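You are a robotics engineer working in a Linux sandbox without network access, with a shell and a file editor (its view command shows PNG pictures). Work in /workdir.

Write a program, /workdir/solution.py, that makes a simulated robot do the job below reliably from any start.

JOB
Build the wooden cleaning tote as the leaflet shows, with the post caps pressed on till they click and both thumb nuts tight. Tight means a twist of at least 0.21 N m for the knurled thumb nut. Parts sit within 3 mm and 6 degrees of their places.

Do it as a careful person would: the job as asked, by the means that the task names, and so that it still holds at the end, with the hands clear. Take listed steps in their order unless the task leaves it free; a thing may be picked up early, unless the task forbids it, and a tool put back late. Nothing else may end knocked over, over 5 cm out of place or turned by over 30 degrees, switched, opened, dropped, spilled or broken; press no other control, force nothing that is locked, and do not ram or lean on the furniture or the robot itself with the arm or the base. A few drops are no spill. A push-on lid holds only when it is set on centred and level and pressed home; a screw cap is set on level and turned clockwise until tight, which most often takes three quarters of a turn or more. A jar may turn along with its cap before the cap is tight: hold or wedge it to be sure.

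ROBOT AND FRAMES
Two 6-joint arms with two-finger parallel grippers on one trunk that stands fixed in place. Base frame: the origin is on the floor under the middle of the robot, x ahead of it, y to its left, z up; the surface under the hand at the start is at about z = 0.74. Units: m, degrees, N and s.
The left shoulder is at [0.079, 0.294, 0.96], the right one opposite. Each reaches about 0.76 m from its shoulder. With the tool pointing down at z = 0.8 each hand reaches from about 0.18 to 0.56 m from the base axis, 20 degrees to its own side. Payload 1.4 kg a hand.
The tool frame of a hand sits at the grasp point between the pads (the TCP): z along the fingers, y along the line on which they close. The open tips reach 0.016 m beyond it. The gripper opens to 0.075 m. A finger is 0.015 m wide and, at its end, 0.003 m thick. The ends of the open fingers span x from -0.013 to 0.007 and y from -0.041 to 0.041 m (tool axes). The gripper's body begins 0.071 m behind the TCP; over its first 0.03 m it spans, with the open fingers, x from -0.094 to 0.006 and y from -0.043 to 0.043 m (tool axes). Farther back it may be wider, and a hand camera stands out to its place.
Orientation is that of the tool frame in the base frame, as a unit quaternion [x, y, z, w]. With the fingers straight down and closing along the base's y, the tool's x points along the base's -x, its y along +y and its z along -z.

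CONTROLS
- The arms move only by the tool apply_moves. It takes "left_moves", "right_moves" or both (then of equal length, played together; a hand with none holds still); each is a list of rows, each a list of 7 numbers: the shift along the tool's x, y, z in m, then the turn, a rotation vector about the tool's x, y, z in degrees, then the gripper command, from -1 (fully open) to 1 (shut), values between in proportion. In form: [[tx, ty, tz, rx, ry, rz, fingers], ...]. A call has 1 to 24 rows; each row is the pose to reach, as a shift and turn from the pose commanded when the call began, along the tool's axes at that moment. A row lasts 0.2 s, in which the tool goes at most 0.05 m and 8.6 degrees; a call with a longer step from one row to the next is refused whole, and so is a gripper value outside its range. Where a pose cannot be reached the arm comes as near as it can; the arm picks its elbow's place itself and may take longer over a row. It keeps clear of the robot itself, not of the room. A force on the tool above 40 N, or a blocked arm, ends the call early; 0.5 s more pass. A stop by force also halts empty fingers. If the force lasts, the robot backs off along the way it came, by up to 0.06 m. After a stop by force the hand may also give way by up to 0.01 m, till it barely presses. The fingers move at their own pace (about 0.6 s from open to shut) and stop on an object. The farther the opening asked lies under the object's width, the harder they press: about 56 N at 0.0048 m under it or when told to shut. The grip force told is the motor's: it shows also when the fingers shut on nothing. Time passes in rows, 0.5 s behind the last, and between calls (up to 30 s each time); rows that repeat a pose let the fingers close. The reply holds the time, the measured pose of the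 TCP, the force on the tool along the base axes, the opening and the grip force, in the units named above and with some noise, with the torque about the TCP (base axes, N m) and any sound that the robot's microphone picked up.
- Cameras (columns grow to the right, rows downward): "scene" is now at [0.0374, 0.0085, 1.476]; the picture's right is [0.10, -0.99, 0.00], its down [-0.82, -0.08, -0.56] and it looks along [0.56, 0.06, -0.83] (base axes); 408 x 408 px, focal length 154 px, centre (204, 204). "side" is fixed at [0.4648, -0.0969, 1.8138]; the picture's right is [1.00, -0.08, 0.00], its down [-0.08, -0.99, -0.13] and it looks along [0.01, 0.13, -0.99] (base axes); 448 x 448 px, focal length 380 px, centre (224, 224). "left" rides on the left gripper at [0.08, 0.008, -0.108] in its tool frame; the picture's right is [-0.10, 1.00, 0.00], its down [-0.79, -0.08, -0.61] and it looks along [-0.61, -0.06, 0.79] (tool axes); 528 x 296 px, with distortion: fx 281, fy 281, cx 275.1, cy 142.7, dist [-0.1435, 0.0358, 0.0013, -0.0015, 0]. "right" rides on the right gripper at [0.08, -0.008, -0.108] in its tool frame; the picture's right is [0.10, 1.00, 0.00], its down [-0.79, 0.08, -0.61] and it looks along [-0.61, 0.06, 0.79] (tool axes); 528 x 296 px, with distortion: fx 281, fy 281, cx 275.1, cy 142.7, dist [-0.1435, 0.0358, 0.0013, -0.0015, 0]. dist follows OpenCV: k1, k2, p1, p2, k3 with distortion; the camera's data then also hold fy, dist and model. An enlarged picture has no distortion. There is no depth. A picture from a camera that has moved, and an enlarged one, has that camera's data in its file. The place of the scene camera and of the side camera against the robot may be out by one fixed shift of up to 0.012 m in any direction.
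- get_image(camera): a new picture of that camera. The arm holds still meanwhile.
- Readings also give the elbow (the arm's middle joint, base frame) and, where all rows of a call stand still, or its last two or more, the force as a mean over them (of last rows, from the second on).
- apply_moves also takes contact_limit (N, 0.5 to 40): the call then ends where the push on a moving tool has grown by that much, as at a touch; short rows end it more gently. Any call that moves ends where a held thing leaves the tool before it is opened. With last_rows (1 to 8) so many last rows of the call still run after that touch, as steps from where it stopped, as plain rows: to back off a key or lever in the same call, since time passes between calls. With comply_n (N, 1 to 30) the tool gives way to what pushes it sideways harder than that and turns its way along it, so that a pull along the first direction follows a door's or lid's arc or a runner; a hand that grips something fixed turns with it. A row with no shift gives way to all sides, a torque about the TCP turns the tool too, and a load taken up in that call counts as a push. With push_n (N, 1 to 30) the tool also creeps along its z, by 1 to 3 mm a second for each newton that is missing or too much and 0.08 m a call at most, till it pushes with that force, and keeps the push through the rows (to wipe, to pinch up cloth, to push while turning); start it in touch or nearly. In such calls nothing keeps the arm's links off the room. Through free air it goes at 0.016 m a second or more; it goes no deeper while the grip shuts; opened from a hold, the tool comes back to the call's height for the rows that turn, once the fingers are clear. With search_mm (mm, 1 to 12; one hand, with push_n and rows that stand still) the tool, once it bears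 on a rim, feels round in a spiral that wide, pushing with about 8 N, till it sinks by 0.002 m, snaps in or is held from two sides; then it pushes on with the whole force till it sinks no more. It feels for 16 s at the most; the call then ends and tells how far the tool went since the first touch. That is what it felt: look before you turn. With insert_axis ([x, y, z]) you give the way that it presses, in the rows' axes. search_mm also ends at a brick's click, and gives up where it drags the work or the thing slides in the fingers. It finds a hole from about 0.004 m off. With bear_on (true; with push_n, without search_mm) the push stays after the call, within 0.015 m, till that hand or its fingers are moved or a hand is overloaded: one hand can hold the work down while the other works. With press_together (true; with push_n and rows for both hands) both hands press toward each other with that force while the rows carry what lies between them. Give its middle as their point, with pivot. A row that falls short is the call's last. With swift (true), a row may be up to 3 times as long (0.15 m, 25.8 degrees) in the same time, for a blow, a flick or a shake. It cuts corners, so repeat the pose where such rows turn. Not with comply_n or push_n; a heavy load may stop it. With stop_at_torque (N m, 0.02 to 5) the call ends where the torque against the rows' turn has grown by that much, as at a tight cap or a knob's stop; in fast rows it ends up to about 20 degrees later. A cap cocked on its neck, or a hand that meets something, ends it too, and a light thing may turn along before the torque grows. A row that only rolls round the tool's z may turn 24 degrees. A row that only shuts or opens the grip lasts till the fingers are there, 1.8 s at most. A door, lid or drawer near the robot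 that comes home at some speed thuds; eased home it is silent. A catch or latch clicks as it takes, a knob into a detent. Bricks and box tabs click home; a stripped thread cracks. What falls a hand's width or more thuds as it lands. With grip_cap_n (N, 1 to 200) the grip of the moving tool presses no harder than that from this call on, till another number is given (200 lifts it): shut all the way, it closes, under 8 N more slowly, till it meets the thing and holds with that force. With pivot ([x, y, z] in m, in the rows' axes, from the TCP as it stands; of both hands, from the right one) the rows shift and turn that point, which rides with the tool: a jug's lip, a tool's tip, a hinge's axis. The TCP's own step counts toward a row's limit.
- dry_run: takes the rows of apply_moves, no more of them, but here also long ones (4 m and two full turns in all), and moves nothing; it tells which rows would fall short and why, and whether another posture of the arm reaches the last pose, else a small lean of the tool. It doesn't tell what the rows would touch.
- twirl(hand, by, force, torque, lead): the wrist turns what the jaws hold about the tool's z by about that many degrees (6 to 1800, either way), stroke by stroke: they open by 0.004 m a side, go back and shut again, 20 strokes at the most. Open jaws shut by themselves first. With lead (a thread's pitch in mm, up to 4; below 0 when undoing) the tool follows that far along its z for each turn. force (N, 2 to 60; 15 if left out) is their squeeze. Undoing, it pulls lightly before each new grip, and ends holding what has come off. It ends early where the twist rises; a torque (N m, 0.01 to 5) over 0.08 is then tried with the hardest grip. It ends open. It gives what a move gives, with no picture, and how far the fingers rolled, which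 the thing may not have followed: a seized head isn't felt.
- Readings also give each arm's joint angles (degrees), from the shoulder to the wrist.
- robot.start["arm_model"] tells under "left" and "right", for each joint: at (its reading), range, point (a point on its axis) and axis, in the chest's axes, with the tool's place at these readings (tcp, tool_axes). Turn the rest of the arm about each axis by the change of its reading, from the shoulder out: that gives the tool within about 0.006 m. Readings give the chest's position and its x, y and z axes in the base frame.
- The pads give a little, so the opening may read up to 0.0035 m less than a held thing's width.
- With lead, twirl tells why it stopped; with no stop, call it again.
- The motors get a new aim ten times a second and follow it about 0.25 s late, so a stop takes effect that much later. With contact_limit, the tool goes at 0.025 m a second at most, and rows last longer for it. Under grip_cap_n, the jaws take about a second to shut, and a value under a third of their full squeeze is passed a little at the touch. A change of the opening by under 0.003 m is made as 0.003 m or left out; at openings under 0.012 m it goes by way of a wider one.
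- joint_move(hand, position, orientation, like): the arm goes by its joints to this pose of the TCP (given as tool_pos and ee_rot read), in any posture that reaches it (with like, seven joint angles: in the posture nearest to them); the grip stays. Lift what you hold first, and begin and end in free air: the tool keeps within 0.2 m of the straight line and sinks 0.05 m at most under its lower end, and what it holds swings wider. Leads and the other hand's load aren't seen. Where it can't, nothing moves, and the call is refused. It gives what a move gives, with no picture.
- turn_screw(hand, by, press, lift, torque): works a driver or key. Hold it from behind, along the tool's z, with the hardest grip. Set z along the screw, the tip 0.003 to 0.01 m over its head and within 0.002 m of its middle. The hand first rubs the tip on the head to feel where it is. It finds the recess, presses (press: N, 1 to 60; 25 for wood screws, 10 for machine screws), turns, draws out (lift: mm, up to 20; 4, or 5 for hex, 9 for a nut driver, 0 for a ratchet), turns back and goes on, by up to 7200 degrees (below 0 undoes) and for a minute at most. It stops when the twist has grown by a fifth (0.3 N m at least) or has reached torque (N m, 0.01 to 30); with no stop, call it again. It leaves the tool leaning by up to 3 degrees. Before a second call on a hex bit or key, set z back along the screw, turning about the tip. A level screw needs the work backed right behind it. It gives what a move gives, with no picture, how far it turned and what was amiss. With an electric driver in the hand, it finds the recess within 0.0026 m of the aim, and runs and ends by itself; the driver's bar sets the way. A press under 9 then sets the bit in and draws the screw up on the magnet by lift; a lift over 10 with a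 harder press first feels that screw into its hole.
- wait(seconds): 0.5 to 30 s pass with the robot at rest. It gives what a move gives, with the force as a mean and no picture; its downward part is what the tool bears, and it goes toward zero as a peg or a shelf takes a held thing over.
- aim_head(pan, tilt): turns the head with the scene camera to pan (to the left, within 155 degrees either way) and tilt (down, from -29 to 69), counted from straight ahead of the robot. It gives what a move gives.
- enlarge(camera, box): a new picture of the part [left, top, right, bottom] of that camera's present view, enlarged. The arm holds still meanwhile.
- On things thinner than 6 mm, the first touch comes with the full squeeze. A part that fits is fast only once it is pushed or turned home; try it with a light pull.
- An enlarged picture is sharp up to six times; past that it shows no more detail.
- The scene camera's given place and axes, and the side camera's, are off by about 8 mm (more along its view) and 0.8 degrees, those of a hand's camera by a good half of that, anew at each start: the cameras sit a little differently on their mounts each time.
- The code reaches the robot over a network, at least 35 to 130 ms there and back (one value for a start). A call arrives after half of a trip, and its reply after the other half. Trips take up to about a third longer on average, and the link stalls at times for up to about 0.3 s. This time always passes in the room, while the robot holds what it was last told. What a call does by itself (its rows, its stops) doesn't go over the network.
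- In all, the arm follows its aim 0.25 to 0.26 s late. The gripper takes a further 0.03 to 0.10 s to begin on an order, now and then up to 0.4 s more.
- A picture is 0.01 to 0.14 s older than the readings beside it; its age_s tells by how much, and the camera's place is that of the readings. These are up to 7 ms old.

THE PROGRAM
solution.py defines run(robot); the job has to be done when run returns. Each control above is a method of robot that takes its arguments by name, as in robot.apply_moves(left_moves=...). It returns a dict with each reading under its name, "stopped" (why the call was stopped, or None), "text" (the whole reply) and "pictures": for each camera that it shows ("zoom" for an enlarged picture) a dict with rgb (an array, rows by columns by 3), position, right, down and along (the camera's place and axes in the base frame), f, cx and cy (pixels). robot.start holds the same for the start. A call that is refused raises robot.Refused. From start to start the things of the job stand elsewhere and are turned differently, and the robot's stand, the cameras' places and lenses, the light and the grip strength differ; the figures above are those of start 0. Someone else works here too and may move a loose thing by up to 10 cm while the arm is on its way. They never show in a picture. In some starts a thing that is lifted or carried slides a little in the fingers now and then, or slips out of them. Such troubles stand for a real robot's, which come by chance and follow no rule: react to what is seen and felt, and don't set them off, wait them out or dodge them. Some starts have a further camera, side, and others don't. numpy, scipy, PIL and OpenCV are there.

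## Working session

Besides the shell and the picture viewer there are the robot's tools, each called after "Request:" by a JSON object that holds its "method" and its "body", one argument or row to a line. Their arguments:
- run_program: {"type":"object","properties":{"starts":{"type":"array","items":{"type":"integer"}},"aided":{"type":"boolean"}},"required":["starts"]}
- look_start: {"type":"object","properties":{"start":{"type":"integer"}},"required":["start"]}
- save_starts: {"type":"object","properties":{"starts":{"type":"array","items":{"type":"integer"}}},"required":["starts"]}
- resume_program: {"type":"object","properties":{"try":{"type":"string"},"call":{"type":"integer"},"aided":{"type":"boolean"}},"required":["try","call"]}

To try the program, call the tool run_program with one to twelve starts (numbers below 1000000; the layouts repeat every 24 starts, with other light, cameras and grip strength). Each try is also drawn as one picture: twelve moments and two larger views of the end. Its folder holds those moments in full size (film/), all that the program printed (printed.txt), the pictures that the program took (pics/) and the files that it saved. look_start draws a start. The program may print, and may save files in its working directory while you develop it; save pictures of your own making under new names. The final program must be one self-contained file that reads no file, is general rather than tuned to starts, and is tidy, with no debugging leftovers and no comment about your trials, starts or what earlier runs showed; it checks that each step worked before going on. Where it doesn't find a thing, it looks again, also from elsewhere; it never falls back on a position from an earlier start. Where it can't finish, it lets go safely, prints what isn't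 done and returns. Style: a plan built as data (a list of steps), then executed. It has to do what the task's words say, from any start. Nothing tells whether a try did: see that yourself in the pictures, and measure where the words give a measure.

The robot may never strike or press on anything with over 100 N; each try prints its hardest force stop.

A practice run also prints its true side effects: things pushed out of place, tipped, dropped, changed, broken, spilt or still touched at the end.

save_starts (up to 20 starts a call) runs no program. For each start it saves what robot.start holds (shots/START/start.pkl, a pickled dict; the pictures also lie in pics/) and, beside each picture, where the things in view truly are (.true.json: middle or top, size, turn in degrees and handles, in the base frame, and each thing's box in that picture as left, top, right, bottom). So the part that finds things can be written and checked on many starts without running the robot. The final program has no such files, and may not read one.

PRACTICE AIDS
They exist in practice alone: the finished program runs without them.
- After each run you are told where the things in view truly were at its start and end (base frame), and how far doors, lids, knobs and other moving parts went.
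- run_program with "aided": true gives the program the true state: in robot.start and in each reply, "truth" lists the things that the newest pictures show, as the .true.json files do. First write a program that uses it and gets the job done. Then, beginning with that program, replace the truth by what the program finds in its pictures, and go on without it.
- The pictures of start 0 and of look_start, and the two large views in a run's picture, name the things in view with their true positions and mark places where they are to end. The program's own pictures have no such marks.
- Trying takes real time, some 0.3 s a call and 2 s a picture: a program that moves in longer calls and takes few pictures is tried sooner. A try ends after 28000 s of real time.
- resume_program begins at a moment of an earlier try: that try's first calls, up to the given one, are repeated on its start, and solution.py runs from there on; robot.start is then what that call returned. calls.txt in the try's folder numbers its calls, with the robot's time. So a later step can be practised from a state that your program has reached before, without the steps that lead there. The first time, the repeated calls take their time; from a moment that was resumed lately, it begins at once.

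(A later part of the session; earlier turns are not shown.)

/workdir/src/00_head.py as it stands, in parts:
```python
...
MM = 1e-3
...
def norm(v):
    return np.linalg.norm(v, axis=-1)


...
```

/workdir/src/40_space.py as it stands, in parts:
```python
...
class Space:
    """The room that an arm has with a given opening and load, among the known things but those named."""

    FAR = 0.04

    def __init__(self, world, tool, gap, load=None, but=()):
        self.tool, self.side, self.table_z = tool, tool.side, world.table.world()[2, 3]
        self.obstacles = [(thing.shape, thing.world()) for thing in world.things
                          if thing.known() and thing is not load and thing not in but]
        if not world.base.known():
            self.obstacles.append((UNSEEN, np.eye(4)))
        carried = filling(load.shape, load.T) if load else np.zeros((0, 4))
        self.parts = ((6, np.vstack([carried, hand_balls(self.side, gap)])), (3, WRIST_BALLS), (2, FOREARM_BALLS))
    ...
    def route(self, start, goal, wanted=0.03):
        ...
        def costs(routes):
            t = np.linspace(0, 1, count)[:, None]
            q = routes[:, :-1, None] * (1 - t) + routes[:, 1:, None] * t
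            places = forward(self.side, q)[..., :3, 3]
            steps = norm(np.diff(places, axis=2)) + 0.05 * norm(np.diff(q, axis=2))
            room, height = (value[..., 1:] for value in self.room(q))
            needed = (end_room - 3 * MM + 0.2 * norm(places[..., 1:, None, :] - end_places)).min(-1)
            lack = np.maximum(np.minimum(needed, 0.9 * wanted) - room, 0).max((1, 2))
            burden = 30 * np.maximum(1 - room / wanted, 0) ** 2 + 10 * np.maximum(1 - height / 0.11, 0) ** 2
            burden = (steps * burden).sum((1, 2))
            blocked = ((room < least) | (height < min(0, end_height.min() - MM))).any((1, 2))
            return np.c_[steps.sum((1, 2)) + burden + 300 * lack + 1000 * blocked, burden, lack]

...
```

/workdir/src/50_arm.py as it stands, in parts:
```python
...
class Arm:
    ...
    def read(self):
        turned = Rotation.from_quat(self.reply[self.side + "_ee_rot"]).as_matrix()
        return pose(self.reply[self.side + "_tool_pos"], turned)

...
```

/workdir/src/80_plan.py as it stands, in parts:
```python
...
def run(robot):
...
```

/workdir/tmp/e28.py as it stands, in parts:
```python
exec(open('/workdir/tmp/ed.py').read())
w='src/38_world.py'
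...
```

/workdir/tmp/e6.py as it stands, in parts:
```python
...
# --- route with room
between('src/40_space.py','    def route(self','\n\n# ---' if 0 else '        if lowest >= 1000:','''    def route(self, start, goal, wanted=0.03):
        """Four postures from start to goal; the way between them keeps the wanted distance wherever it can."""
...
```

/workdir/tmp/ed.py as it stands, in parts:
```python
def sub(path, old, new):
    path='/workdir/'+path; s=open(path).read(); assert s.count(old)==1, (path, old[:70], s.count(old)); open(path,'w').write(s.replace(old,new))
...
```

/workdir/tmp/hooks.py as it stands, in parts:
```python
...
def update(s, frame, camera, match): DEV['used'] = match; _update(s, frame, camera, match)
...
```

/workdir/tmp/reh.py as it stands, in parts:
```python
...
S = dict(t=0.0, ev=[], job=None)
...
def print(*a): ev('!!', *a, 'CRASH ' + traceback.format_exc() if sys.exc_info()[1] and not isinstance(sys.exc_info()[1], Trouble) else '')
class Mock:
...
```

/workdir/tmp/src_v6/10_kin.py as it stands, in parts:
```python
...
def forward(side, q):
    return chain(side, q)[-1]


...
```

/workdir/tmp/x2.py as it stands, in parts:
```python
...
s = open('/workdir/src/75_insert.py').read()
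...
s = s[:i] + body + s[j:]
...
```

```bash
cd /workdir; cat src/70_job.py
```

```text
# ------------------------------------------------------------------ skills

PAD = np.array([[0, 0, 8 * MM]])
HOVER = 0.045
SEATED = spread((0.6, 0.6, 4), (0.7, 0.7, 2))
IN_GRIP, FROM_SLOT = spread((1.5, 0.3, 1.5), (0.7, 2, 0.7)), spread((1.2, 0.3, 0.6), (0.7, 0.4, 0.7))
LOOK_AROUND = [(x, y) for y in (0.09, 0.27, 0.45) for x in (0.25, 0.48)]


class Job:
    """The skills that the steps of the plan call for."""

    def __init__(self, robot):
        self.robot, self.world = robot, World()
        self.arms = [Arm(robot, self.world, side) for side in SIDES]
        self.planner = Planner(self.world, self.arms)
        self.rack_home, self.tries_left, self.misses = None, 0, Counter()

    def use(self, arm):
        """Parks every arm but one."""
        for other in self.arms:
            if other is not arm:
                other.park()

    def holder(self):
        return next((arm for arm in self.arms if arm.load()), None)

    # -- looking

    def survey(self):
        """Checks what is known and looks for what is not, with the head's camera."""
        world, lens = self.world, self.robot.start["pictures"]["scene"]
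        self.use(None)
        if world.head is None:
            self.robot.aim_head(pan=0, tilt=61)
        boxes = [np.add((u, v, u, v), (-0.235, -0.235, 0.235, 0.235)) * lens["f"] + lens["cx"]
                 for v in (-0.17, 0.15) for u in (-0.6, -0.2, 0.2, 0.6)]
        data = stitch([self.robot.enlarge(camera="scene", box=[round(v) for v in box])["pictures"]["zoom"]
                       for box in boxes])
        world.head = world.head or Camera(world.belief, world.floor, camera_pose(data), spread((6, 6, 9), 0.6))
        picture = Picture(data, world.head)
        if world.table_edges is None:
            world.map_table(picture)
            world.find_stand(picture)
        for thing in world.children(world.table):
            world.track(picture, thing)
        world.find_lost(picture)
        for panel in world.children(world.rack) if world.rack.known() else ():
            world.observe(picture, panel, slacks=[IN_SLOT])
        if not world.base.known():
            raise Trouble("the base is not to be seen")

    def calibrate(self):
        """Each hand's camera looks at its fingers, and at the base from postures that differ widely."""
        base = self.world.base
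        for arm in self.arms:
            self.use(arm)
            views, costs = self.planner.views(arm, base.world()[:3, 3] + 0.04 * UP)
            postures, apart = backward(arm.side, views), np.full(len(views), 1.5)
            for k in range(5):
                best = np.argmax(apart - 0.3 * costs)
                apart = np.minimum(apart, norm(postures - postures[best]))
                arm.travel(views[best])
                if k == 0:
                    arm.find_fingers()
                if not self.world.track(arm.look(), base) and not base.known():
                    raise Trouble("the base is not where it was")

    def look_around(self):
        """Searches the table with the hands' cameras while anything is missing."""
        for arm, (x, y) in itertools.product(sorted(self.arms, key=lambda arm: arm.parked), LOOK_AROUND):
            if not self.world.missing():
                return
            views, costs = self.planner.views(arm, np.array([x, y * SIDES[arm.side], TABLE_Z]))
            if len(views):
                self.use(arm)
                arm.travel(views[np.argmin(costs + RANDOM.random(len(costs)))])
                lost = self.world.missing()
                self.world.find_lost(arm.look())
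                for thing in lost:
                    if thing.known() and not any(self.world.track(arm.look(), thing)
                                                 for _ in self.side_views(arm, thing) if thing.known()):
                        thing.parent = None

    def inspect(self, arm, thing):
        """Makes sure of a thing under the hand and of its neighbours.

        At every second miss it counts as lost; at the others the rack does, whose slots are easily mistaken.
        """
        world, place = self.world, thing.world()[:3, 3]
        picture = arm.look()
        root = thing if thing.parent is world.table else thing.parent
        near = [t for t in world.children(world.table) if t.kind != "leaflet" and t is not root
                and norm(t.world()[:3, 3] - place) < 0.1 + t.shape.ball()[1]]
        if False in [world.track(picture, t) for t in [root] + near]:
            raise Trouble("something has been moved")
        if thing.kind in HANDLING:
            picture, colour = arm.look(place, thing.shape.ball()[1] + 0.02), thing.colour
            if len(KINDS[thing.kind].rests) > 2 and world.turned_over(picture, thing):
                raise Misjudged(f"the {thing.kind} lies the other way round")
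            seen = world.observe(picture, thing, slacks=[IN_SLOT] if root is world.rack else [])
            if not seen or colour not in (None, thing.colour):
                self.misses[thing] += 1
                if self.misses[thing] % 2 and root is world.rack:
                    root.parent = None
                elif self.misses[thing] % 2 == 0 and not seen:
                    thing.parent = None
                raise Trouble(f"the {thing.kind} is not as it was seen before")

    def check_load(self, arm, picture=None):
        """Measures how the part sits in the fingers."""
        part = arm.load()
        if not arm.holds(HANDLING[part.kind].width):
            raise Trouble(f"the {part.kind} is not in the fingers")
        picture = picture or arm.look(part.world()[:3, 3], part.shape.ball()[1] + 0.01)
        axes = adjoint(inverse(part.T))
        creep, slide, knock = [axes @ spread((across, 0.1, along), (deg / 10, deg, deg / 10)) @ axes.T
                               for across, along, deg in ((0.3, 0.3, 0.3), (0.8, 5, 2), (6, 7, 12))]
        slide += spread((0, 0, 3), 0)
        part.loosen(creep)
        tiers = [[slide], [knock]] if part.kind == "panel" else [[slide, knock]]
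        if all(self.world.observe(picture, part, slacks=slacks) is False for slacks in tiers):
            raise Unclear(f"the {part.kind} cannot be made out in the fingers")

    def side_views(self, arm, part):
        """Takes the hand's camera to places that see a part from its side, the nearest first."""
        views, costs = self.planner.views(arm, part.world()[:3, 3])
        eyes = apply(inverse(part.world()), (views @ arm.mount)[:, :3, 3])
        costs += norm(backward(arm.side, views) - arm.tool.q) - 8 * np.minimum(np.abs(eyes[:, 1]) / norm(eyes), 0.55)
        for _ in range(min(3, len(views))):
            best = costs.argmin()
            costs += 3 * (norm(eyes - eyes[best]) < 0.15)
            arm.travel(views[best])
            yield

    def check_seat(self, arm, part, above=0.0):
        """Makes sure that a part sits in its seat; if not, it counts as loose or as lost."""
        world, expected, found = self.world, part.T, False
        for _ in itertools.chain([] if part.kind == "panel" else [None], self.side_views(arm, part)):
            picture = arm.look(part.world()[:3, 3], part.shape.ball()[1] + 0.05)
            slacks = [spread((1, 1, HANDLING[part.kind].release / MM / 2), 2)]
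            if world.observe(picture, part.parent, True) and world.observe(picture, part, slacks=slacks):
                off = part.T[:3, 3] - part.seat[:3, 3]
                if norm(off[:2]) < 3 * MM and -2.5 * MM < off[2] < above + 2.5 * MM:
                    return
                found = off[2] > 0
                if not found:
                    part.attach(part.parent, expected, SEATED)
        world.unseat(part)
        part.parent = part.parent if found else None
        raise Trouble(f"the {part.kind} is not in its seat")

    # -- taking and setting down

    def seize(self, arm, thing, grasp, opening, colour=None):
        """Goes to a thing, looks at it and shuts the fingers on it; the planner shuns that grasp from then on."""
        self.use(arm)
        arm.opening = opening
        planned = self.world.squared(thing) @ grasp
        self.planner.setbacks.append((arm.side, planned))
        arm.travel(raised(planned, HOVER))
        self.inspect(arm, thing)
        T = self.world.squared(thing) @ grasp
        if colour not in (None, thing.colour):
            raise Misjudged(f"the {thing.kind} is not {colour}")
        if norm(T[:3, 3] - planned[:3, 3]) > 0.012 or norm(to_twist(inverse(T) @ planned)[3:]) > 10 * DEG:
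            raise Misjudged(f"the {thing.kind} stands otherwise than was thought")
        arm.settle(raised(T, HOVER - 5 * MM), PAD, 2.5 * MM, 6 * MM)
        arm.glide(raised(T, 1.5 * MM), GENTLE)
        if not arm.settle(T, PAD, 1.2 * MM, 1.2 * MM, 5) and norm(arm.miss(T, PAD)).max() > 5 * MM:
            raise Trouble(f"the fingers do not get to the {thing.kind}")
        arm.grip(0)

    def take(self, carry, colour=None):
        world, arm, part, way = self.world, carry.arm, carry.thing, HANDLING[carry.thing.kind]
        self.seize(arm, part, carry.grasp, way.opening, colour)
        picture, shelved = arm.look(part.world()[:3, 3], part.shape.ball()[1] + 0.01), part.parent is world.rack
        doubt = FROM_SLOT if shelved and world.observe(picture, world.rack, True) else IN_GRIP
        start, before = arm.tool.world(), part.T
        off = to_twist(inverse(start) @ part.world() @ carry.grasp) * (1, 0, 1, 0, 1, 0)
        skew = min(map(to_twist, carry.hold @ inverse(carry.grasp) @ way.alike), key=norm)
        part.attach(arm.tool, from_twist(off) @ inverse(carry.hold), doubt + np.outer(skew, skew))
        self.check_load(arm, picture)
        if shelved:
            arm.rise(0.03, GENTLE)
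            if world.observe(arm.look(), world.rack, True) is False:
                arm.glide(raised(start, -3 * MM), GENTLE)
                part.attach(world.rack, before, IN_SLOT)
                raise Trouble("the panel sticks in the rack")
        arm.rise(start[2, 3] - arm.tool.world()[2, 3] + max(way.lift, way.entry) + 5 * MM)
        self.check_load(arm)

    def let_go(self, arm, opening):
        arm.grip(opening)
        arm.rise(HOVER + 5 * MM)

    def put_down(self, arm, spot):
        """Sets the held part down on a free spot of the table."""
        part = arm.load()
        way = HANDLING[part.kind]
        if spot is None:
            raise Trouble(f"there is no free spot for the {part.kind}")
        arm.travel(raised(spot, way.lift) @ inverse(part.T))
        with suppress(Unclear):
            self.check_load(arm)
        T, foot = spot @ inverse(part.T), apply(part.T, part.shape.bounds()[0][None] * UP)
        arm.glide(raised(T, 8 * MM))
        arm.settle(raised(T, 6 * MM), np.vstack([PAD, foot]), 2 * MM, 3 * MM, 3)
        arm.follow([raised(arm.command, -arm.miss(T, foot)[0, 2] - 4 * MM)], GENTLE)
        self.world.set_down(part, part.world(), 2, 3)
        self.let_go(arm, way.opening)
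        if self.world.track(arm.look(spot[:3, 3], part.shape.ball()[1] + 0.025), part) is False:
            raise Trouble(f"the {part.kind} did not stay where it was set down")

    def empty_hand(self, seat=None, shelve=True):
        """A held panel goes back into the rack, any other part onto the table."""
        arm = self.holder()
        if arm and arm.load().kind == "panel" and shelve:
            slots = [slot for slot in SLOTS if not self.world.occupant(slot)]
            holds = inverse(arm.load().T)[None]
            Shelving(self, arm, min(slots, key=lambda slot: self.planner.placings(arm, slot, holds)[0][0])).run()
        elif arm:
            self.use(arm)
            onward = seat if seat and seat.kind == arm.load().kind else None
            self.put_down(arm, self.planner.ferry(arm.load(), onward, arm)[1])

    def move_aside(self, part, depth=0):
        """Sets a part on a free spot, after moving whatever keeps the hand from it."""
        carry, spot = self.planner.ferry(part)
        if spot is None:
            self.make_way(part, depth)
            return self.move_aside(part, depth + 1)
        self.take(carry)
        self.put_down(carry.arm, spot)

    def make_way(self, part, depth=0):
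        thing, area = self.planner.hindrance(part)
        if thing is None or depth > 3:
            self.world.forget(part)
            raise Trouble(f"there is no way to get at a {part.kind}")
        with self.planner.keeping_free(area):
            if thing is self.world.base:
                self.bring_base(SEATS)
            else:
                self.move_aside(thing, depth + 1)

    def lay_out(self, seats):
        self.empty_hand()
        hemmed_in = self.planner.hemmed_in(seats)
        for part in sorted(hemmed_in, key=lambda part: self.planner.easiest_pick(part).cost):
            self.move_aside(part)
        if hemmed_in:
            self.bring_base(seats)

    def haul(self, fixture, haul, opening, handle=None):
        """Clears the way for the base or the rack and moves it."""
        arm = haul.arm
        with self.planner.keeping_free(outline(fixture.shape, haul.path)):
            self.empty_hand()
            for part in haul.blockers:
                self.move_aside(part)
        self.seize(arm, handle or fixture, inverse(handle.T) @ haul.grasp if handle else haul.grasp, opening)
        self.drag(arm, fixture, haul.path[1:])
        self.let_go(arm, opening)
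        self.world.set_down(fixture, fixture.world(), 3, 2)
        if not self.world.track(arm.look(), fixture):
            fixture.parent = None
            raise Trouble(f"the {fixture.kind} is not where it was set down")

    def drag(self, arm, fixture, path):
        """Leads a gripped fixture through some poses, watching it: it trails the hand and may turn in the fingers."""
        world, start = self.world, arm.tool.world()
        lead = raised(start, 4 * MM if fixture is world.base else 0)
        arm.settle(lead, PAD, 4 * MM, 1.5 * MM, 5)
        attitude, sag, level = inverse(planar(start)) @ start, arm.command @ inverse(arm.aim(lead)), lead[2, 3]
        try:
            for goal in path:
                for _ in range(4):
                    now, tool = planar(fixture.world()), arm.tool.world()
                    lead = raised(planar(goal) @ inverse(now) @ lead, level - tool[2, 3])
                    if np.isinf(arm.space().reach(lead)) or norm(lead[:3, 3] - tool[:3, 3]) > 0.09:
                        raise Trouble(f"the {fixture.kind} has to be gripped anew")
                    arm.follow([sag @ arm.aim(lead)], STEADY)
                    world.set_down(fixture, planar(arm.tool.world()) @ inverse(planar(tool)) @ now, 4, 3)
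                    fixture.loosen(spread(1.5, 1))
                    if world.track(arm.look(), fixture) is False:
                        raise Trouble(f"the {fixture.kind} does not come along")
                    if norm(outline(fixture.shape, fixture.world()) - outline(fixture.shape, goal)).max() < 0.015:
                        break
                else:
                    raise Trouble(f"the {fixture.kind} sticks")
        finally:
            # With the pull still on, the hand would spring forward as it opens.
            arm.follow([sag @ arm.aim(planar(arm.tool.world()) @ attitude)], GENTLE)

    def draw_rack_near(self, seat=None):
        if not self.world.rack.known():
            raise Trouble("the rack is not to be seen")
        if self.rack_home is None:
            self.rack_home = self.world.rack.world()
            self.planner.reserved = [footprint(self.world.rack)]
        haul, handle = self.planner.rack_haul(seat)
        if haul:
            self.haul(self.world.rack, haul, HANDLING["panel"].opening, handle)

    def put_rack_back(self):
        def astray():
            off = inverse(self.rack_home) @ self.world.rack.world()
            return norm(off[:2, 3]) > 0.036 or abs(wrap(heading(off), np.pi)) > 15 * DEG

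        if astray():
            self.haul(self.world.rack, self.planner.rack_return(self.rack_home), RAIL_OPENING)
        if astray():
            raise Trouble("the rack is not back in its place")

    def bring_base(self, seats):
        haul = self.planner.base_haul([seat for seat in seats if not self.world.occupant(seat)])
        if haul:
            self.haul(self.world.base, haul, PILLAR_OPENING)

    # -- putting in

    def candidates(self, seat):
        """The parts that may go into a seat, the nearest first; only one, if that has stuck on its way in."""
        place, loose = (self.world.base.world() @ seat.T)[:2, 3], self.planner.loose
        if not loose(seat.kind, seat.colour) and all(thing.kind != seat.kind for thing in self.world.missing()):
            for part in loose(seat.kind):
                part.colour = None
        parts = sorted(loose(seat.kind, seat.colour), key=lambda t: norm(t.world()[:2, 3] - place))
        if not parts:
            raise Trouble(f"no {seat.name} is to be seen")
        return parts[:1] if norm(parts[0].world()[:2, 3] - place) < 0.01 else parts

    def fetch(self, seat):
        """Takes a part for a seat, by way of a free spot if no arm can well bring one straight there."""
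        self.tries_left = 0
        if all(np.isinf(self.planner.seat_costs(arm, seat)).all() for arm in self.arms):
            self.bring_base(SEATS)
        carry, spot = self.planner.supply(seat, self.candidates(seat))
        if np.isinf(carry.cost):
            if seat.kind == "panel":
                self.draw_rack_near(DIVIDER)
                self.bring_base(SEATS)
            else:
                self.make_way(self.candidates(seat)[0])
            carry, spot = self.planner.supply(seat, self.candidates(seat))
        for _ in range(4):
            if spot is None:
                break
            self.take(carry)
            self.put_down(carry.arm, spot)
            if carry.thing.rest is KINDS[seat.kind].rests[0]:
                carry, spot = self.planner.carry(seat, self.candidates(seat)), None
            else:
                carry, spot = self.planner.ferry(carry.thing, seat)
        if np.isinf(carry.cost) or spot is not None:
            raise Trouble(f"no {seat.kind} can be brought to its place")
        self.tries_left = 2
        self.take(carry, seat.colour)

    def suits(self, arm, seat):
        """Whether the part that an arm holds can go into a seat as it is held."""
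        return (arm.load() in self.planner.loose(seat.kind, seat.colour)
                and np.isfinite(self.planner.placings(arm, seat, inverse(arm.load().T)[None])[0][0]))

    def install(self, seat):
        """Puts a part in; one that has twice not gone in is set down and gripped anew."""
        arm = self.holder()
        if self.world.occupant(seat):
            return self.check_seat(min(self.arms, key=lambda arm: arm.parked), self.world.occupant(seat))
        if arm and not (self.tries_left and self.suits(arm, seat)):
            self.tries_left = 1
            self.empty_hand(seat)
        if not self.holder():
            self.fetch(seat)
        self.tries_left -= 1
        INSERTIONS.get(seat.kind, Insertion)(self, self.holder(), seat).run()

    def tighten(self, seat):
        if not self.world.occupant(seat):
            self.install(seat)
        Tightening(self, seat).run()

    # -- after trouble

    def lose(self, part):
        """A part that has left the fingers right over a slot or a seat is looked for there first."""
        world, place = self.world, part.world()[:2, 3]
        part.parent = None
        for seat in SLOTS + SEATS:
            over = norm((world.fixture(seat).world() @ seat.T)[:2, 3] - place) < 5 * MM
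            if over and seat.kind == part.kind and not world.occupant(seat):
                part.seat = seat.T
                part.attach(world.fixture(seat), raised(seat.T, 5 * MM * (seat.kind in ("cap", "nut"))), SEATED)
                if seat.kind == "cap":
                    world.unseat(part)

    def back_off(self):
        """Lifts the hands clear; a part that is well in the fingers stays there."""
        for arm in self.arms:
            if not arm.parked:
                part = arm.load()
                if part and not arm.holds(HANDLING[part.kind].width):
                    self.lose(part)
                if arm.opening == 0 and not arm.load():
                    arm.grip(arm.gap() + SLACK)
                arm.rise(np.clip(TABLE_Z + 0.24 - arm.tool.world()[2, 3], 0, 0.15))

    def recover(self):
        """Backs off, checks the whole table and finds again whatever has gone missing."""
        self.back_off()
        self.survey()
        self.look_around()

    def open_hands(self):
        """Lets go of what can be neither put in nor put away."""
        for arm in self.arms:
            if arm.opening == 0:
                for part in self.world.children(arm.tool):
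                    part.parent = None
                self.let_go(arm, arm.gap() + SLACK)
```

```bash
cd /workdir; cat src/75_insert.py src/80_plan.py
```

```text
class Insertion:
    """Puts the part that an arm holds into its seat."""

    DOUBT = SEATED

    def __init__(self, job, arm, seat):
        self.job, self.world, self.arm, self.seat = job, job.world, arm, seat
        self.part, self.way = arm.load(), HANDLING[seat.kind]
        self.fixture, self.entry = job.world.fixture(seat), self.way.entry
        self.turn = job.planner.placings(arm, seat, inverse(self.part.T)[None], self.part)[1][0]
        low, high = self.part.shape.bounds()
        self.feet = np.array([(x * (high[0] - high[1]), 0, low[2]) for x in (-1, 1)])
        self.sag = np.eye(4)

    def goal(self, height, offset=np.eye(4)):
        """The tool's pose with the part at a height over its seat."""
        return self.fixture.world() @ self.seat.T @ raised(offset, height) @ self.turn @ inverse(self.part.T)

    def command(self, height, offset=np.eye(4)):
        return self.sag @ self.arm.aim(self.goal(height, offset))

    def points(self):
        return apply(self.part.T, self.feet)

    def height(self):
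        return self.arm.miss(self.goal(0), self.points())[:, 2].mean()

    def sight(self):
        """Measures the part against its fixture in one enlarged picture."""
        world, arm = self.world, self.arm
        picture = arm.look(apply(self.part.world(), self.feet).mean(0), self.part.shape.ball()[1] + 0.03)
        self.job.check_load(arm, picture)
        self.fixture.loosen(resting_spread(self.fixture.T, 0.3, 0.1))
        if not world.track(picture, self.fixture):
            raise Trouble(f"the {self.fixture.kind} cannot be made out")

    def approach(self):
        arm, height = self.arm, self.entry + 0.025
        self.job.use(arm)
        efforts = [arm.space().effort(np.array([self.goal(height, T) for T in way])).sum() for way in self.seat.ways_in]
        offsets = self.seat.ways_in[np.argmin(efforts)]
        arm.travel(self.goal(height, offsets[0]))
        self.fixture.loosen(resting_spread(self.fixture.T, 0.7, 0.5))
        if not self.world.track(arm.look(), self.fixture):
            raise Trouble(f"the {self.fixture.kind} is not where it was")
        self.sight()
        for offset in [*offsets, np.eye(4)]:
            height = max(height - 0.009, self.entry + 8 * MM)
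            arm.glide(self.goal(height, offset), GENTLE)
            arm.settle(self.goal(height, offset), self.points(), 1.2 * MM, 3 * MM, 4)

    def line_up(self):
        """Holds the part just over its opening, and notes how far the command has to lead for that."""
        self.sight()
        self.arm.settle(self.goal(self.entry + 4 * MM), self.points(), 0.6 * MM, 1.5 * MM)
        self.sag = self.arm.command @ inverse(self.arm.aim(self.goal(self.height())))

    def wiggle(self, radius):
        """Offsets that lead round a circle and twist to and fro."""
        angles = np.linspace(0, 2 * np.pi, 12, endpoint=False)
        twist = min(radius / self.part.shape.bounds()[1][0], 3 * DEG)
        return [*(shift(radius * np.cos(angles), radius * np.sin(angles)) @ turn("z", twist * np.sin(2 * angles)))]

    def lower(self, floor, stalls):
        """Lowers the part to a height under a light push: centred till it is in, wiggled wherever it sticks."""
        aimed, stalled = self.height(), 0
        while self.height() > floor + 1.5 * MM and stalled <= stalls:
            before = self.height()
            guided = not stalled and before < self.entry - 4 * MM
            target = min(before - 8 * MM, max(before - 0.017, floor - 5 * MM) if guided else np.inf)
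            offsets = self.wiggle((0.4 + 0.8 * stalled) * MM) if stalled else []
            if before > self.entry - 1.5 * MM:
                self.sag = shift(*-0.8 * self.arm.miss(self.goal(0), self.points()).mean(0)[:2]) @ self.sag
            self.arm.send([self.command(h) for h in np.linspace(aimed, target, 4)[1:]]
                          + [self.command(target, offset) for offset in offsets + [np.eye(4)]])
            aimed, stalled = target, 0 if self.height() < before - 3.5 * MM else stalled + 1
            if offsets:
                self.fixture.loosen(resting_spread(self.fixture.T, 0.8, 0.5))
        return self.height() <= floor + 1.5 * MM

    def lowest(self):
        """How far down the hand takes the part."""
        return 0

    def put_in(self):
        """One attempt from just over the opening; True if the part can be let go."""
        if self.lower(self.entry - 7 * MM, 3):
            self.lower(self.lowest(), 2)
        return self.height() < self.way.release + 3 * MM

    def ease_off(self):
        self.arm.follow([self.command(self.height() - MM)], GENTLE)

    def hand_over(self, height=0.0):
        """From now on the part belongs to its fixture."""
        self.part.seat = self.seat.T
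        self.part.attach(self.fixture, self.seat.T @ raised(self.turn, height), self.DOUBT)

    def holds_fast(self):
        """Tries the part with a light pull."""
        self.ease_off()
        height = self.height()
        self.arm.follow([self.command(height + 0.014)], GENTLE)
        return self.height() < height + 4.5 * MM

    def run(self):
        self.approach()
        for _ in range(2):
            self.line_up()
            if self.put_in():
                return self.finish()
            self.arm.follow([self.command(self.entry + 9 * MM)], GENTLE)
        raise Trouble(f"the {self.seat.kind} does not go in")

    def finish(self):
        self.ease_off()
        self.hand_over()
        self.job.let_go(self.arm, self.way.width + SLACK)
        self.verify()

    def verify(self):
        self.job.check_seat(self.arm, self.part)


class PanelInsertion(Insertion):
    """Where the hand has no room to go along, a panel slides the rest of the way by itself."""

    def lowest(self):
        heights = np.arange(self.way.release, -MM, -2 * MM)
        space = Space(self.world, self.arm.tool, self.way.width + SLACK, but=[self.part])
        room = space.room(backward(self.arm.side, np.array([self.goal(h) for h in heights])))[0]
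        return max(heights[room < 8 * MM], default=5 * MM)


class Shelving(Insertion):
    """Stands a panel in a slot of the rack."""

    DOUBT = spread((3, 1, 0.3), (2, 0.3, 1))

    def __init__(self, job, arm, seat):
        super().__init__(job, arm, seat)
        self.entry = 0.02

    def approach(self):
        self.job.use(self.arm)
        self.arm.travel(self.goal(self.way.lift + 0.01))
        self.sight()
        for height in (0.06, self.entry + 0.012):
            self.arm.glide(self.goal(height), GENTLE)
            self.arm.settle(self.goal(height), self.points(), 1.5 * MM, 3 * MM, 4)

    def put_in(self):
        self.lower(3 * MM, 3)
        return self.height() < 0.013

    def verify(self):
        self.job.inspect(self.arm, self.part)


class CapInsertion(Insertion):
    """A cap is pressed, harder step by step, till it is heard to snap home."""

    def put_in(self):
        arm = self.arm
        arm.snapped = False
        self.lower(1.5 * MM, 1)
        for _ in range(12):
            if arm.snapped or arm.reply[arm.side + "_ft_force"][2] > 22 or self.height() < -4 * MM:
                break
            arm.send([raised(arm.command, -3 * MM)] * 2)
        return arm.snapped or self.holds_fast()

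    def verify(self):
        if not self.arm.snapped:
            self.job.check_seat(self.arm, self.part)
            print(f"The {self.seat.name} holds fast in its seat, though no click was heard.")


class NutInsertion(Insertion):
    """A nut is set on its stud and given a first turn under a light push."""

    def __init__(self, job, arm, seat):
        super().__init__(job, arm, seat)
        stroke = job.planner.stroke(arm, seat, inverse(self.part.T))
        if len(stroke) < SHORTEST_STROKE:
            raise Trouble("the wrist has no room to turn the nut")
        self.turn, self.stroke = stroke[0], inverse(stroke[0]) @ stroke

    def put_in(self):
        """Where the arm's reach ends midway, the nut may have caught its thread and is not lifted."""
        self.lower(self.entry - 2.7 * MM, 2)
        height, first = self.height(), self.turn
        with suppress(OutOfReach):
            self.arm.send([self.command(height - 6 * MM, T) for T in self.stroke])
            self.turn = self.stroke[-1] @ first
            if self.height() > self.entry - 1.2 * MM and not self.holds_fast():
                self.turn = first
                self.arm.send([self.command(height + 0.01, T) for T in self.stroke[::-1]])
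                return False
        self.turn = turn("z", heading(inverse(self.fixture.world() @ self.seat.T) @ self.part.world()))
        return True

    def finish(self):
        with suppress(OutOfReach):
            self.ease_off()
        self.hand_over(self.height())
        self.arm.grip(self.way.opening)


class Tightening:
    """Runs a started nut down its stud by strokes of the wrist, till it takes the twist."""

    PITCH, STOP, PROOF = 1.25 * MM, 0.3, 0.42

    def __init__(self, job, seat):
        self.job, self.world, self.seat, self.way = job, job.world, seat, HANDLING["nut"]
        self.nut = self.world.occupant(seat)
        options = [(arm, T, job.planner.stroke(arm, seat, T)) for arm in job.arms
                   for T in raised(self.way.holds[:2], 2 * MM)]
        self.arm, self.hold, self.stroke = max(
            options, key=lambda option: len(option[2]) - 6 * option[0].parked - 16 * tilt_cost(option[1][None])[0])
        if len(self.stroke) < SHORTEST_STROKE:
            raise Trouble("the wrist has no room to turn the nut")
        self.sag = np.eye(4)

    def height(self):
        return self.nut.T[2, 3] - self.seat.T[2, 3]

    def goal(self, offset, lift=0.0):
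        return self.world.base.world() @ self.seat.T @ raised(offset, self.height() + lift) @ self.hold

    def commands(self, offsets, lift):
        return [self.sag @ self.arm.aim(self.goal(T, lift)) for T in offsets]

    def angle(self):
        """How far the hand has come in its stroke."""
        return (0.3 - heading(self.arm.tool.world() @ inverse(self.goal(self.stroke[0])))) % (2 * np.pi) - 0.3

    def sight(self):
        world, picture = self.world, self.arm.look(self.nut.world()[:3, 3], 0.05)
        world.base.loosen(resting_spread(world.base.T, 1, 1))
        self.nut.loosen(spread((0, 0, 0.5), 0))
        if not world.track(picture, world.base):
            raise Trouble("the base cannot be made out")
        if not world.observe(picture, self.nut, slacks=[spread((0, 0, 3), 0)]):
            self.arm.rise(HOVER)
            self.job.check_seat(self.arm, self.nut, self.way.entry)
            raise Trouble("the nut is hard to make out")

    def approach(self):
        arm = self.arm
        self.job.use(arm)
        arm.opening = self.way.opening
        if norm(arm.miss(self.goal(self.stroke[0]), PAD)).max() < 0.02:
            arm.rise(0.025)
        arm.travel(self.goal(self.stroke[0], 0.026))
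        self.world.track(arm.look(), self.world.base)
        self.sight()
        arm.settle(self.goal(self.stroke[0], 0.022), PAD, 2 * MM, 4 * MM)
        arm.glide(self.goal(self.stroke[0], MM), GENTLE)

    def prove(self):
        """Turns on by small steps; True once the nut is felt to bear plainly more than the twist that is asked."""
        first = self.angle()
        for angle in np.arange(first, min(first + 60 * DEG, (len(self.stroke) - 1) * STROKE_STEP), 1.5 * DEG):
            self.arm.send(self.commands([self.stroke[0] @ turn("z", -angle - 1.5 * DEG)] * 3, -3 * MM))
            if self.arm.twist() > self.PROOF:
                print(f"The {self.seat.name} bears {self.arm.twist():.2f} N m.")
                return True
        return False

    def turn_once(self):
        """Grips the nut, turns it as far as the wrist goes and comes back open; True if it is tight."""
        arm, start = self.arm, self.goal(self.stroke[0])
        arm.settle(start, PAD, MM, 1.5 * MM, 3)
        self.sag = arm.command @ inverse(arm.aim(start))
        arm.grip(0)
        if not arm.holds(self.way.width):
            raise Trouble("the nut is not in the fingers")
        tight = arm.send(self.commands(self.stroke, -3 * MM), self.STOP) and self.height() < 5 * MM and self.prove()
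        reached = self.stroke[0] @ turn("z", -self.angle())
        arm.send(self.commands([reached], 0))
        arm.grip(self.way.opening)
        if not tight:
            arm.send(self.commands(self.stroke[max(0, int(self.angle() / STROKE_STEP))::-1], MM))
        return tight

    def run(self):
        self.approach()
        heights, patience = [self.height()], int(3 * 2 * np.pi / (len(self.stroke) * STROKE_STEP))
        while not self.turn_once():
            self.sight()
            heights.append(self.height())
            if len(heights) > patience and heights[-patience - 1] - heights[-1] < 0.8 * self.PITCH:
                raise Trouble("the nut does not run down its stud")
        self.arm.rise(HOVER)


INSERTIONS = {"panel": PanelInsertion, "cap": CapInsertion, "nut": NutInsertion}


# -------------------------------------------------------------------- plan

def place(x, y, z, yaw=0):
    return shift(x * MM, y * MM, z * MM) @ turn("z", yaw * DEG)


BETWEEN_PILLARS = [[place(0, y, 0, yaw), place(0, 0, 0, yaw)] for y in (-45, 45) for yaw in (-25, 25)]
BESIDE_STUDS = [[place(0, y, 0)] for y in (-45, 45)]
POSTS = [Seat(f"corner post {k + 1}", "post", None, place(x, y, 50)) for k, (x, y) in enumerate(CORNERS)]
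DIVIDER = Seat("yellow divider", "panel", "yellow", place(0, 0, 52, 90), BETWEEN_PILLARS)
SIDE_PANELS = [Seat(f"white side panel {k + 1}", "panel", "white", place(x / 2, y, 52),
                    [[place(x / 8, 0, 4), place(0, 0, 10)]]) for k, (x, y) in enumerate(CORNERS)]
END_PANELS = [Seat(f"blue end panel {k + 1}", "panel", "blue", place(x, 0, 52, 90)) for k, x in enumerate((110, -110))]
CAPS = [Seat(f"post cap {k + 1}", "cap", None, place(x, y, 101)) for k, (x, y) in enumerate(CORNERS)]
BAR = Seat("handle bar", "bar", None, place(0, 0, 172, 90), BESIDE_STUDS)
NUTS = [Seat(f"thumb nut {k + 1}", "nut", None, place(x, y, 188)) for k, (x, y) in enumerate(MIDDLES)]
SEATS = [*POSTS, DIVIDER, *SIDE_PANELS, *END_PANELS, *CAPS, BAR, *NUTS]

Step = namedtuple("Step", "name skill arguments")
PLAN = [
    Step("survey the table", Job.survey, ()),
    Step("calibrate the arms", Job.calibrate, ()),
    Step("look for hidden parts", Job.look_around, ()),
    Step("draw the rack within reach", Job.draw_rack_near, ()),
    Step("set the base within reach", Job.bring_base, (SEATS,)),
    *[Step("put in the " + seat.name, Job.install, (seat,)) for seat in POSTS],
    Step("lay out the parts that the tote would hem in", Job.lay_out, (SEATS,)),
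    *[Step("put in the " + seat.name, Job.install, (seat,)) for seat in [DIVIDER, *SIDE_PANELS, *END_PANELS]],
    *[Step("press on the " + seat.name, Job.install, (seat,)) for seat in CAPS],
    Step("lay on the " + BAR.name, Job.install, (BAR,)),
    *[Step("screw on the " + seat.name, Job.tighten, (seat,)) for seat in NUTS],
    Step("put the rack back", Job.put_rack_back, ()),
    Step("take the hands clear", Job.use, (None,)),
]
RETREAT = [
    Step("lift the hands", Job.back_off, ()),
    Step("put away the held part", Job.empty_hand, ()),
    Step("set down the held part", Job.empty_hand, (None, False)),
    Step("open the hands", Job.open_hands, ()),
    Step("take the hands clear", Job.use, (None,)),
]
ATTEMPTS = 12


def attempt(job, step, attempts):
    """Tries a step until it has worked, recovering from each trouble; a second stop by force ends it."""
    troubles = []
    while len(troubles) < attempts and sum(isinstance(trouble, Blocked) for trouble in troubles) < 2:
        try:
            if troubles and not isinstance(troubles[-1], Misjudged):
                job.recover()
            step.skill(job, *step.arguments)
            return True
        except Exception as trouble:
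            print(f"{step.name}: {trouble}")
            troubles.append(trouble)
    return False


def run(robot):
    job = Job(robot)
    for index, step in enumerate(PLAN):
        if not attempt(job, step, ATTEMPTS):
            for way_out in RETREAT:
                attempt(job, way_out, 2)
            print("Not done:", "; ".join(step.name for step in PLAN[index:]))
            return
    print("The tote is built.")
```

```bash
cd /workdir; cat tmp/off.py | head -30; OMP_NUM_THREADS=1 timeout 200 python3 tmp/reh.py -v 42:1 2>&1 | head -40 | cut -c1-200
```

```text
import glob,pickle,sys,time,os
exec(''.join(open(f).read() for f in sorted(glob.glob('/workdir/src/*.py'))))
np.set_printoptions(precision=1,suppress=True,linewidth=200)
sys.path.insert(0,'/workdir')
class R: pass
def world(s):
    """world from the true state saved for a start, or from the survey of run 007"""
    f=f'/workdir/tmp/W{s}.pkl'
    if not os.path.exists(f):
        import json
        from PIL import Image
        d=[d for d in sorted(glob.glob(f'/workdir/runs/*_start{s}')) if len(glob.glob(d+'/pics/*zoom.json'))>=8][-1];W=World()
        data=stitch([{**json.load(open(g)),'rgb':np.array(Image.open(g[:-4]+'png').convert('RGB'))} for g in sorted(glob.glob(d+'/pics/*zoom.json'))[:8]])
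        W.head=Camera(W.belief,W.floor,camera_pose(data),spread((6,6,9),.6));pic=Picture(data,W.head);W.map_table(pic);W.find_lost(pic)
        [W.observe(pic,p) for p in W.all('panel')]
        pickle.dump([(t.kind,t.T,t.colour,t.parent is not None, KINDS[t.kind].rests.index(t.rest) if 0 else 0) for t in W.things[:-1]]+[W.table_edges],open(f,'wb'))
    D=pickle.load(open(f,'rb'));W=World();W.table_edges=D[-1]
    for t,(k,T,c,ok,_) in zip(W.things,D[:-1]):
        t.colour=c
        if ok and k!='panel': t.attach(W.table,T,spread(1,1))
    r=R();r.start=pickle.load(open('/workdir/shots/0/start.pkl','rb'))
    arms=[Arm(r,W,x) for x in SIDES]
    return W,arms,Planner(W,arms)
[   0] survey the table
[   9] calibrate the arms
[  54] look for hidden parts
[  54] draw the rack within reach
[  54]    best_haul rack 1.6 left [538. 429.] -> [426. 429.] turn 0 blockers [] (0.1)
[  81] set the base within reach
[  81]    best_haul base 7.5 left [513. 200.] -> [365. 200.] turn 0 blockers ['bar'] (4.1)
[ 109]    put_down [370. 565.] up 1.00 left (0.4)
[ 131] put in the corner post 1
[ 131]    supply post 0.5 left [360. -31.]  (0.1)
[ 165] put in the corner post 2
[ 165]    supply post 0.7 right [432. -81.]  (0.1)
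[ 206] put in the corner post 3
[ 206]    supply post 0.9 right [ 491. -198.] FERRY [310. -35.] (0.6)
[ 229]    put_down [310. -35.] up 1.00 right (0.1)
[ 271] put in the corner post 4
[ 271]    supply post 1.1 right [ 499. -328.] FERRY [310. -35.] (0.2)
[ 301]    put_down [310. -35.] up 1.00 right (0.1)
[ 347] lay out the parts that the tote would hem in
[ 347] put in the yellow divider
[ 347]    supply panel 1.6 left [460. 428.]  (0.1)
[ 393] put in the white side panel 1
[ 393]    supply panel 0.3 left [426. 429.]  (0.6)
[ 436] put in the white side panel 2
[ 436]    supply panel 0.5 left [324. 433.]  (0.4)
[ 478] put in the white side panel 3
[ 478]    supply panel 0.2 left [392. 431.]  (0.2)
[ 518] put in the white side panel 4
[ 518]    supply panel 0.7 left [528. 425.]  (0.1)
[ 561] put in the blue end panel 1
[ 561]    supply panel 0.2 left [358. 432.]  (0.2)
[ 596] put in the blue end panel 2
[ 596]    supply panel 0.2 left [494. 427.]  (0.1)
[ 634] press on the post cap 1
[ 634]    supply cap 0.4 left [459. -26.]  (0.3)
[ 659] !! The post cap 1 holds fast in its seat, though no click was heard. 
[ 659] press on the post cap 2
[ 659]    supply cap 0.1 right [ 271. -211.]  (0.3)
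[ 692] !! The post cap 2 holds fast in its seat, though no click was heard. 
[ 692] press on the post cap 3
```

```bash
cd /workdir; cat > tmp/rr.py <<'E'
import sys
sys.argv=['x']
src=open('/workdir/tmp/reh.py').read().split("if __name__")[0]
exec(src)
_route=Space.route
def route(s,a,b,wanted=0.03):
    r=_route(s,a,b,wanted)
    q=np.linspace(r[:-1],r[1:],11,axis=1).reshape(-1,6); P=forward(s.side,q)[:,:3,3]
    L=norm(np.diff(P,axis=0)).sum()
    if P[:,2].max()>1.15 or L>2.2*norm(P[0]-P[-1])+.35:
        room,h=s.room(q)
        q0=np.linspace(a,b,30); r0,h0=s.room(q0)
        builtins.print('ROUTE t%.0f'%S['t'],s.side,'zmax %.2f L %.2f'%(P[:,2].max(),L),(P[0]*1e3).round(),(P[-1]*1e3).round(),'minroom %.0f ends'%(room.min()*1e3),(room[[0,-1]]*1e3).round(),'straight',(r0*1e3).round().min(), (r0*1e3).argmin(), 'load',len(s.radii),flush=True)
    return r
Space.route=route
import os
for a in os.environ['CASES'].split():
    S.update(t=0.0, ev=[], which=(int(a.split(':')[0]), int((a + ':0').split(':')[1])))
    builtins.print(a)
    PLAN_ALL=PLAN
    PLAN=PLAN_ALL[:int(os.environ.get('N',99))]
    run(Mock()); PLAN=PLAN_ALL
E
CASES="42:1 42:1 42:1 42:1 42:1 42:1 42:1 42:1" N=5 OMP_NUM_THREADS=1 timeout 400 python3 tmp/rr.py 2>&1 | cut -c1-220
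```

```text
42:1
ROUTE t94 left zmax 1.20 L 1.09 [375. 284. 810.] [368. 565. 805.] minroom 29 ends [29. 40.] straight -9.0 12 load 89
42:1
42:1
42:1
42:1
42:1
42:1
42:1
```

```bash
cd /workdir; python3 - <<'E'
exec(open('/workdir/tmp/ed.py').read())
sub('src/40_space.py','''            blocked = ((room < least) | (height < min(0, end_height.min() - MM))).any((1, 2))
''','''            too_high = places[..., 1:, 2] > max(self.table_z + self.CEILING, end_places[:, 2].max() + MM)
            blocked = ((room < least) | too_high | (height < min(0, end_height.min() - MM))).any((1, 2))
''')
sub('src/40_space.py','    FAR = 0.04\n','    FAR, CEILING = 0.04, 0.5\n')
E
cat tmp/reh_a.txt | cut -c1-200; echo; cat tmp/reh_b.txt | cut -c1-200
```

```text
57 OK   t 883 cpu 29 maxcost 9.3 putdowns 3 hauls ['r', 'b', 'r'] strokes ['31', '30']
42 OK   t 1012 cpu 34 maxcost 2.0 putdowns 6 hauls ['r', 'b', 'r'] strokes ['30', '32']
43 OK   t 1027 cpu 28 maxcost 1.6 putdowns 8 hauls ['r', 'b', 'r'] strokes ['25', '30']
44 OK   t 950 cpu 42 maxcost 2.6 putdowns 6 hauls ['b'] strokes ['31', '24']
45 OK   t 1034 cpu 29 maxcost 5.7 putdowns 7 hauls ['r', 'b', 'r'] strokes ['23', '31']
46 OK   t 988 cpu 37 maxcost 1.6 putdowns 6 hauls ['r', 'b', 'r'] strokes ['22', '31']
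47 OK   t 989 cpu 37 maxcost 1.6 putdowns 7 hauls ['b'] strokes ['22', '31']
1:11 OK   t 1015 cpu 30 maxcost 1.6 putdowns 7 hauls ['r', 'b', 'r'] strokes ['23', '31']

57:1 OK   t 894 cpu 32 maxcost 3.3 putdowns 4 hauls ['r', 'b', 'r'] strokes ['30', '31']
42:1 OK   t 1032 cpu 43 maxcost 1.6 putdowns 5 hauls ['r', 'b', 'b', 'r'] strokes ['31', '32']
         short left [ 158.  408. 1545.] [-131.  -16.   60.  261.  -12. -133.]
      !! set the base within reach: the arm is at the end of its reach 
43:1 OK   t 1007 cpu 27 maxcost 2.3 putdowns 6 hauls ['r', 'b', 'r'] strokes ['24', '31']
44:1 OK   t 996 cpu 44 maxcost 2.4 putdowns 5 hauls ['r', 'b', 'b', 'r'] strokes ['31', '26']
45:1 OK   t 1017 cpu 38 maxcost 6.2 putdowns 7 hauls ['r', 'b', 'r'] strokes ['21', '31']
46:1 OK   t 990 cpu 44 maxcost 1.6 putdowns 5 hauls ['r', 'b', 'b', 'r'] strokes ['20', '31']
47:1 OK   t 1005 cpu 31 maxcost 1.6 putdowns 8 hauls ['b', 'b'] strokes ['20', '31']
```

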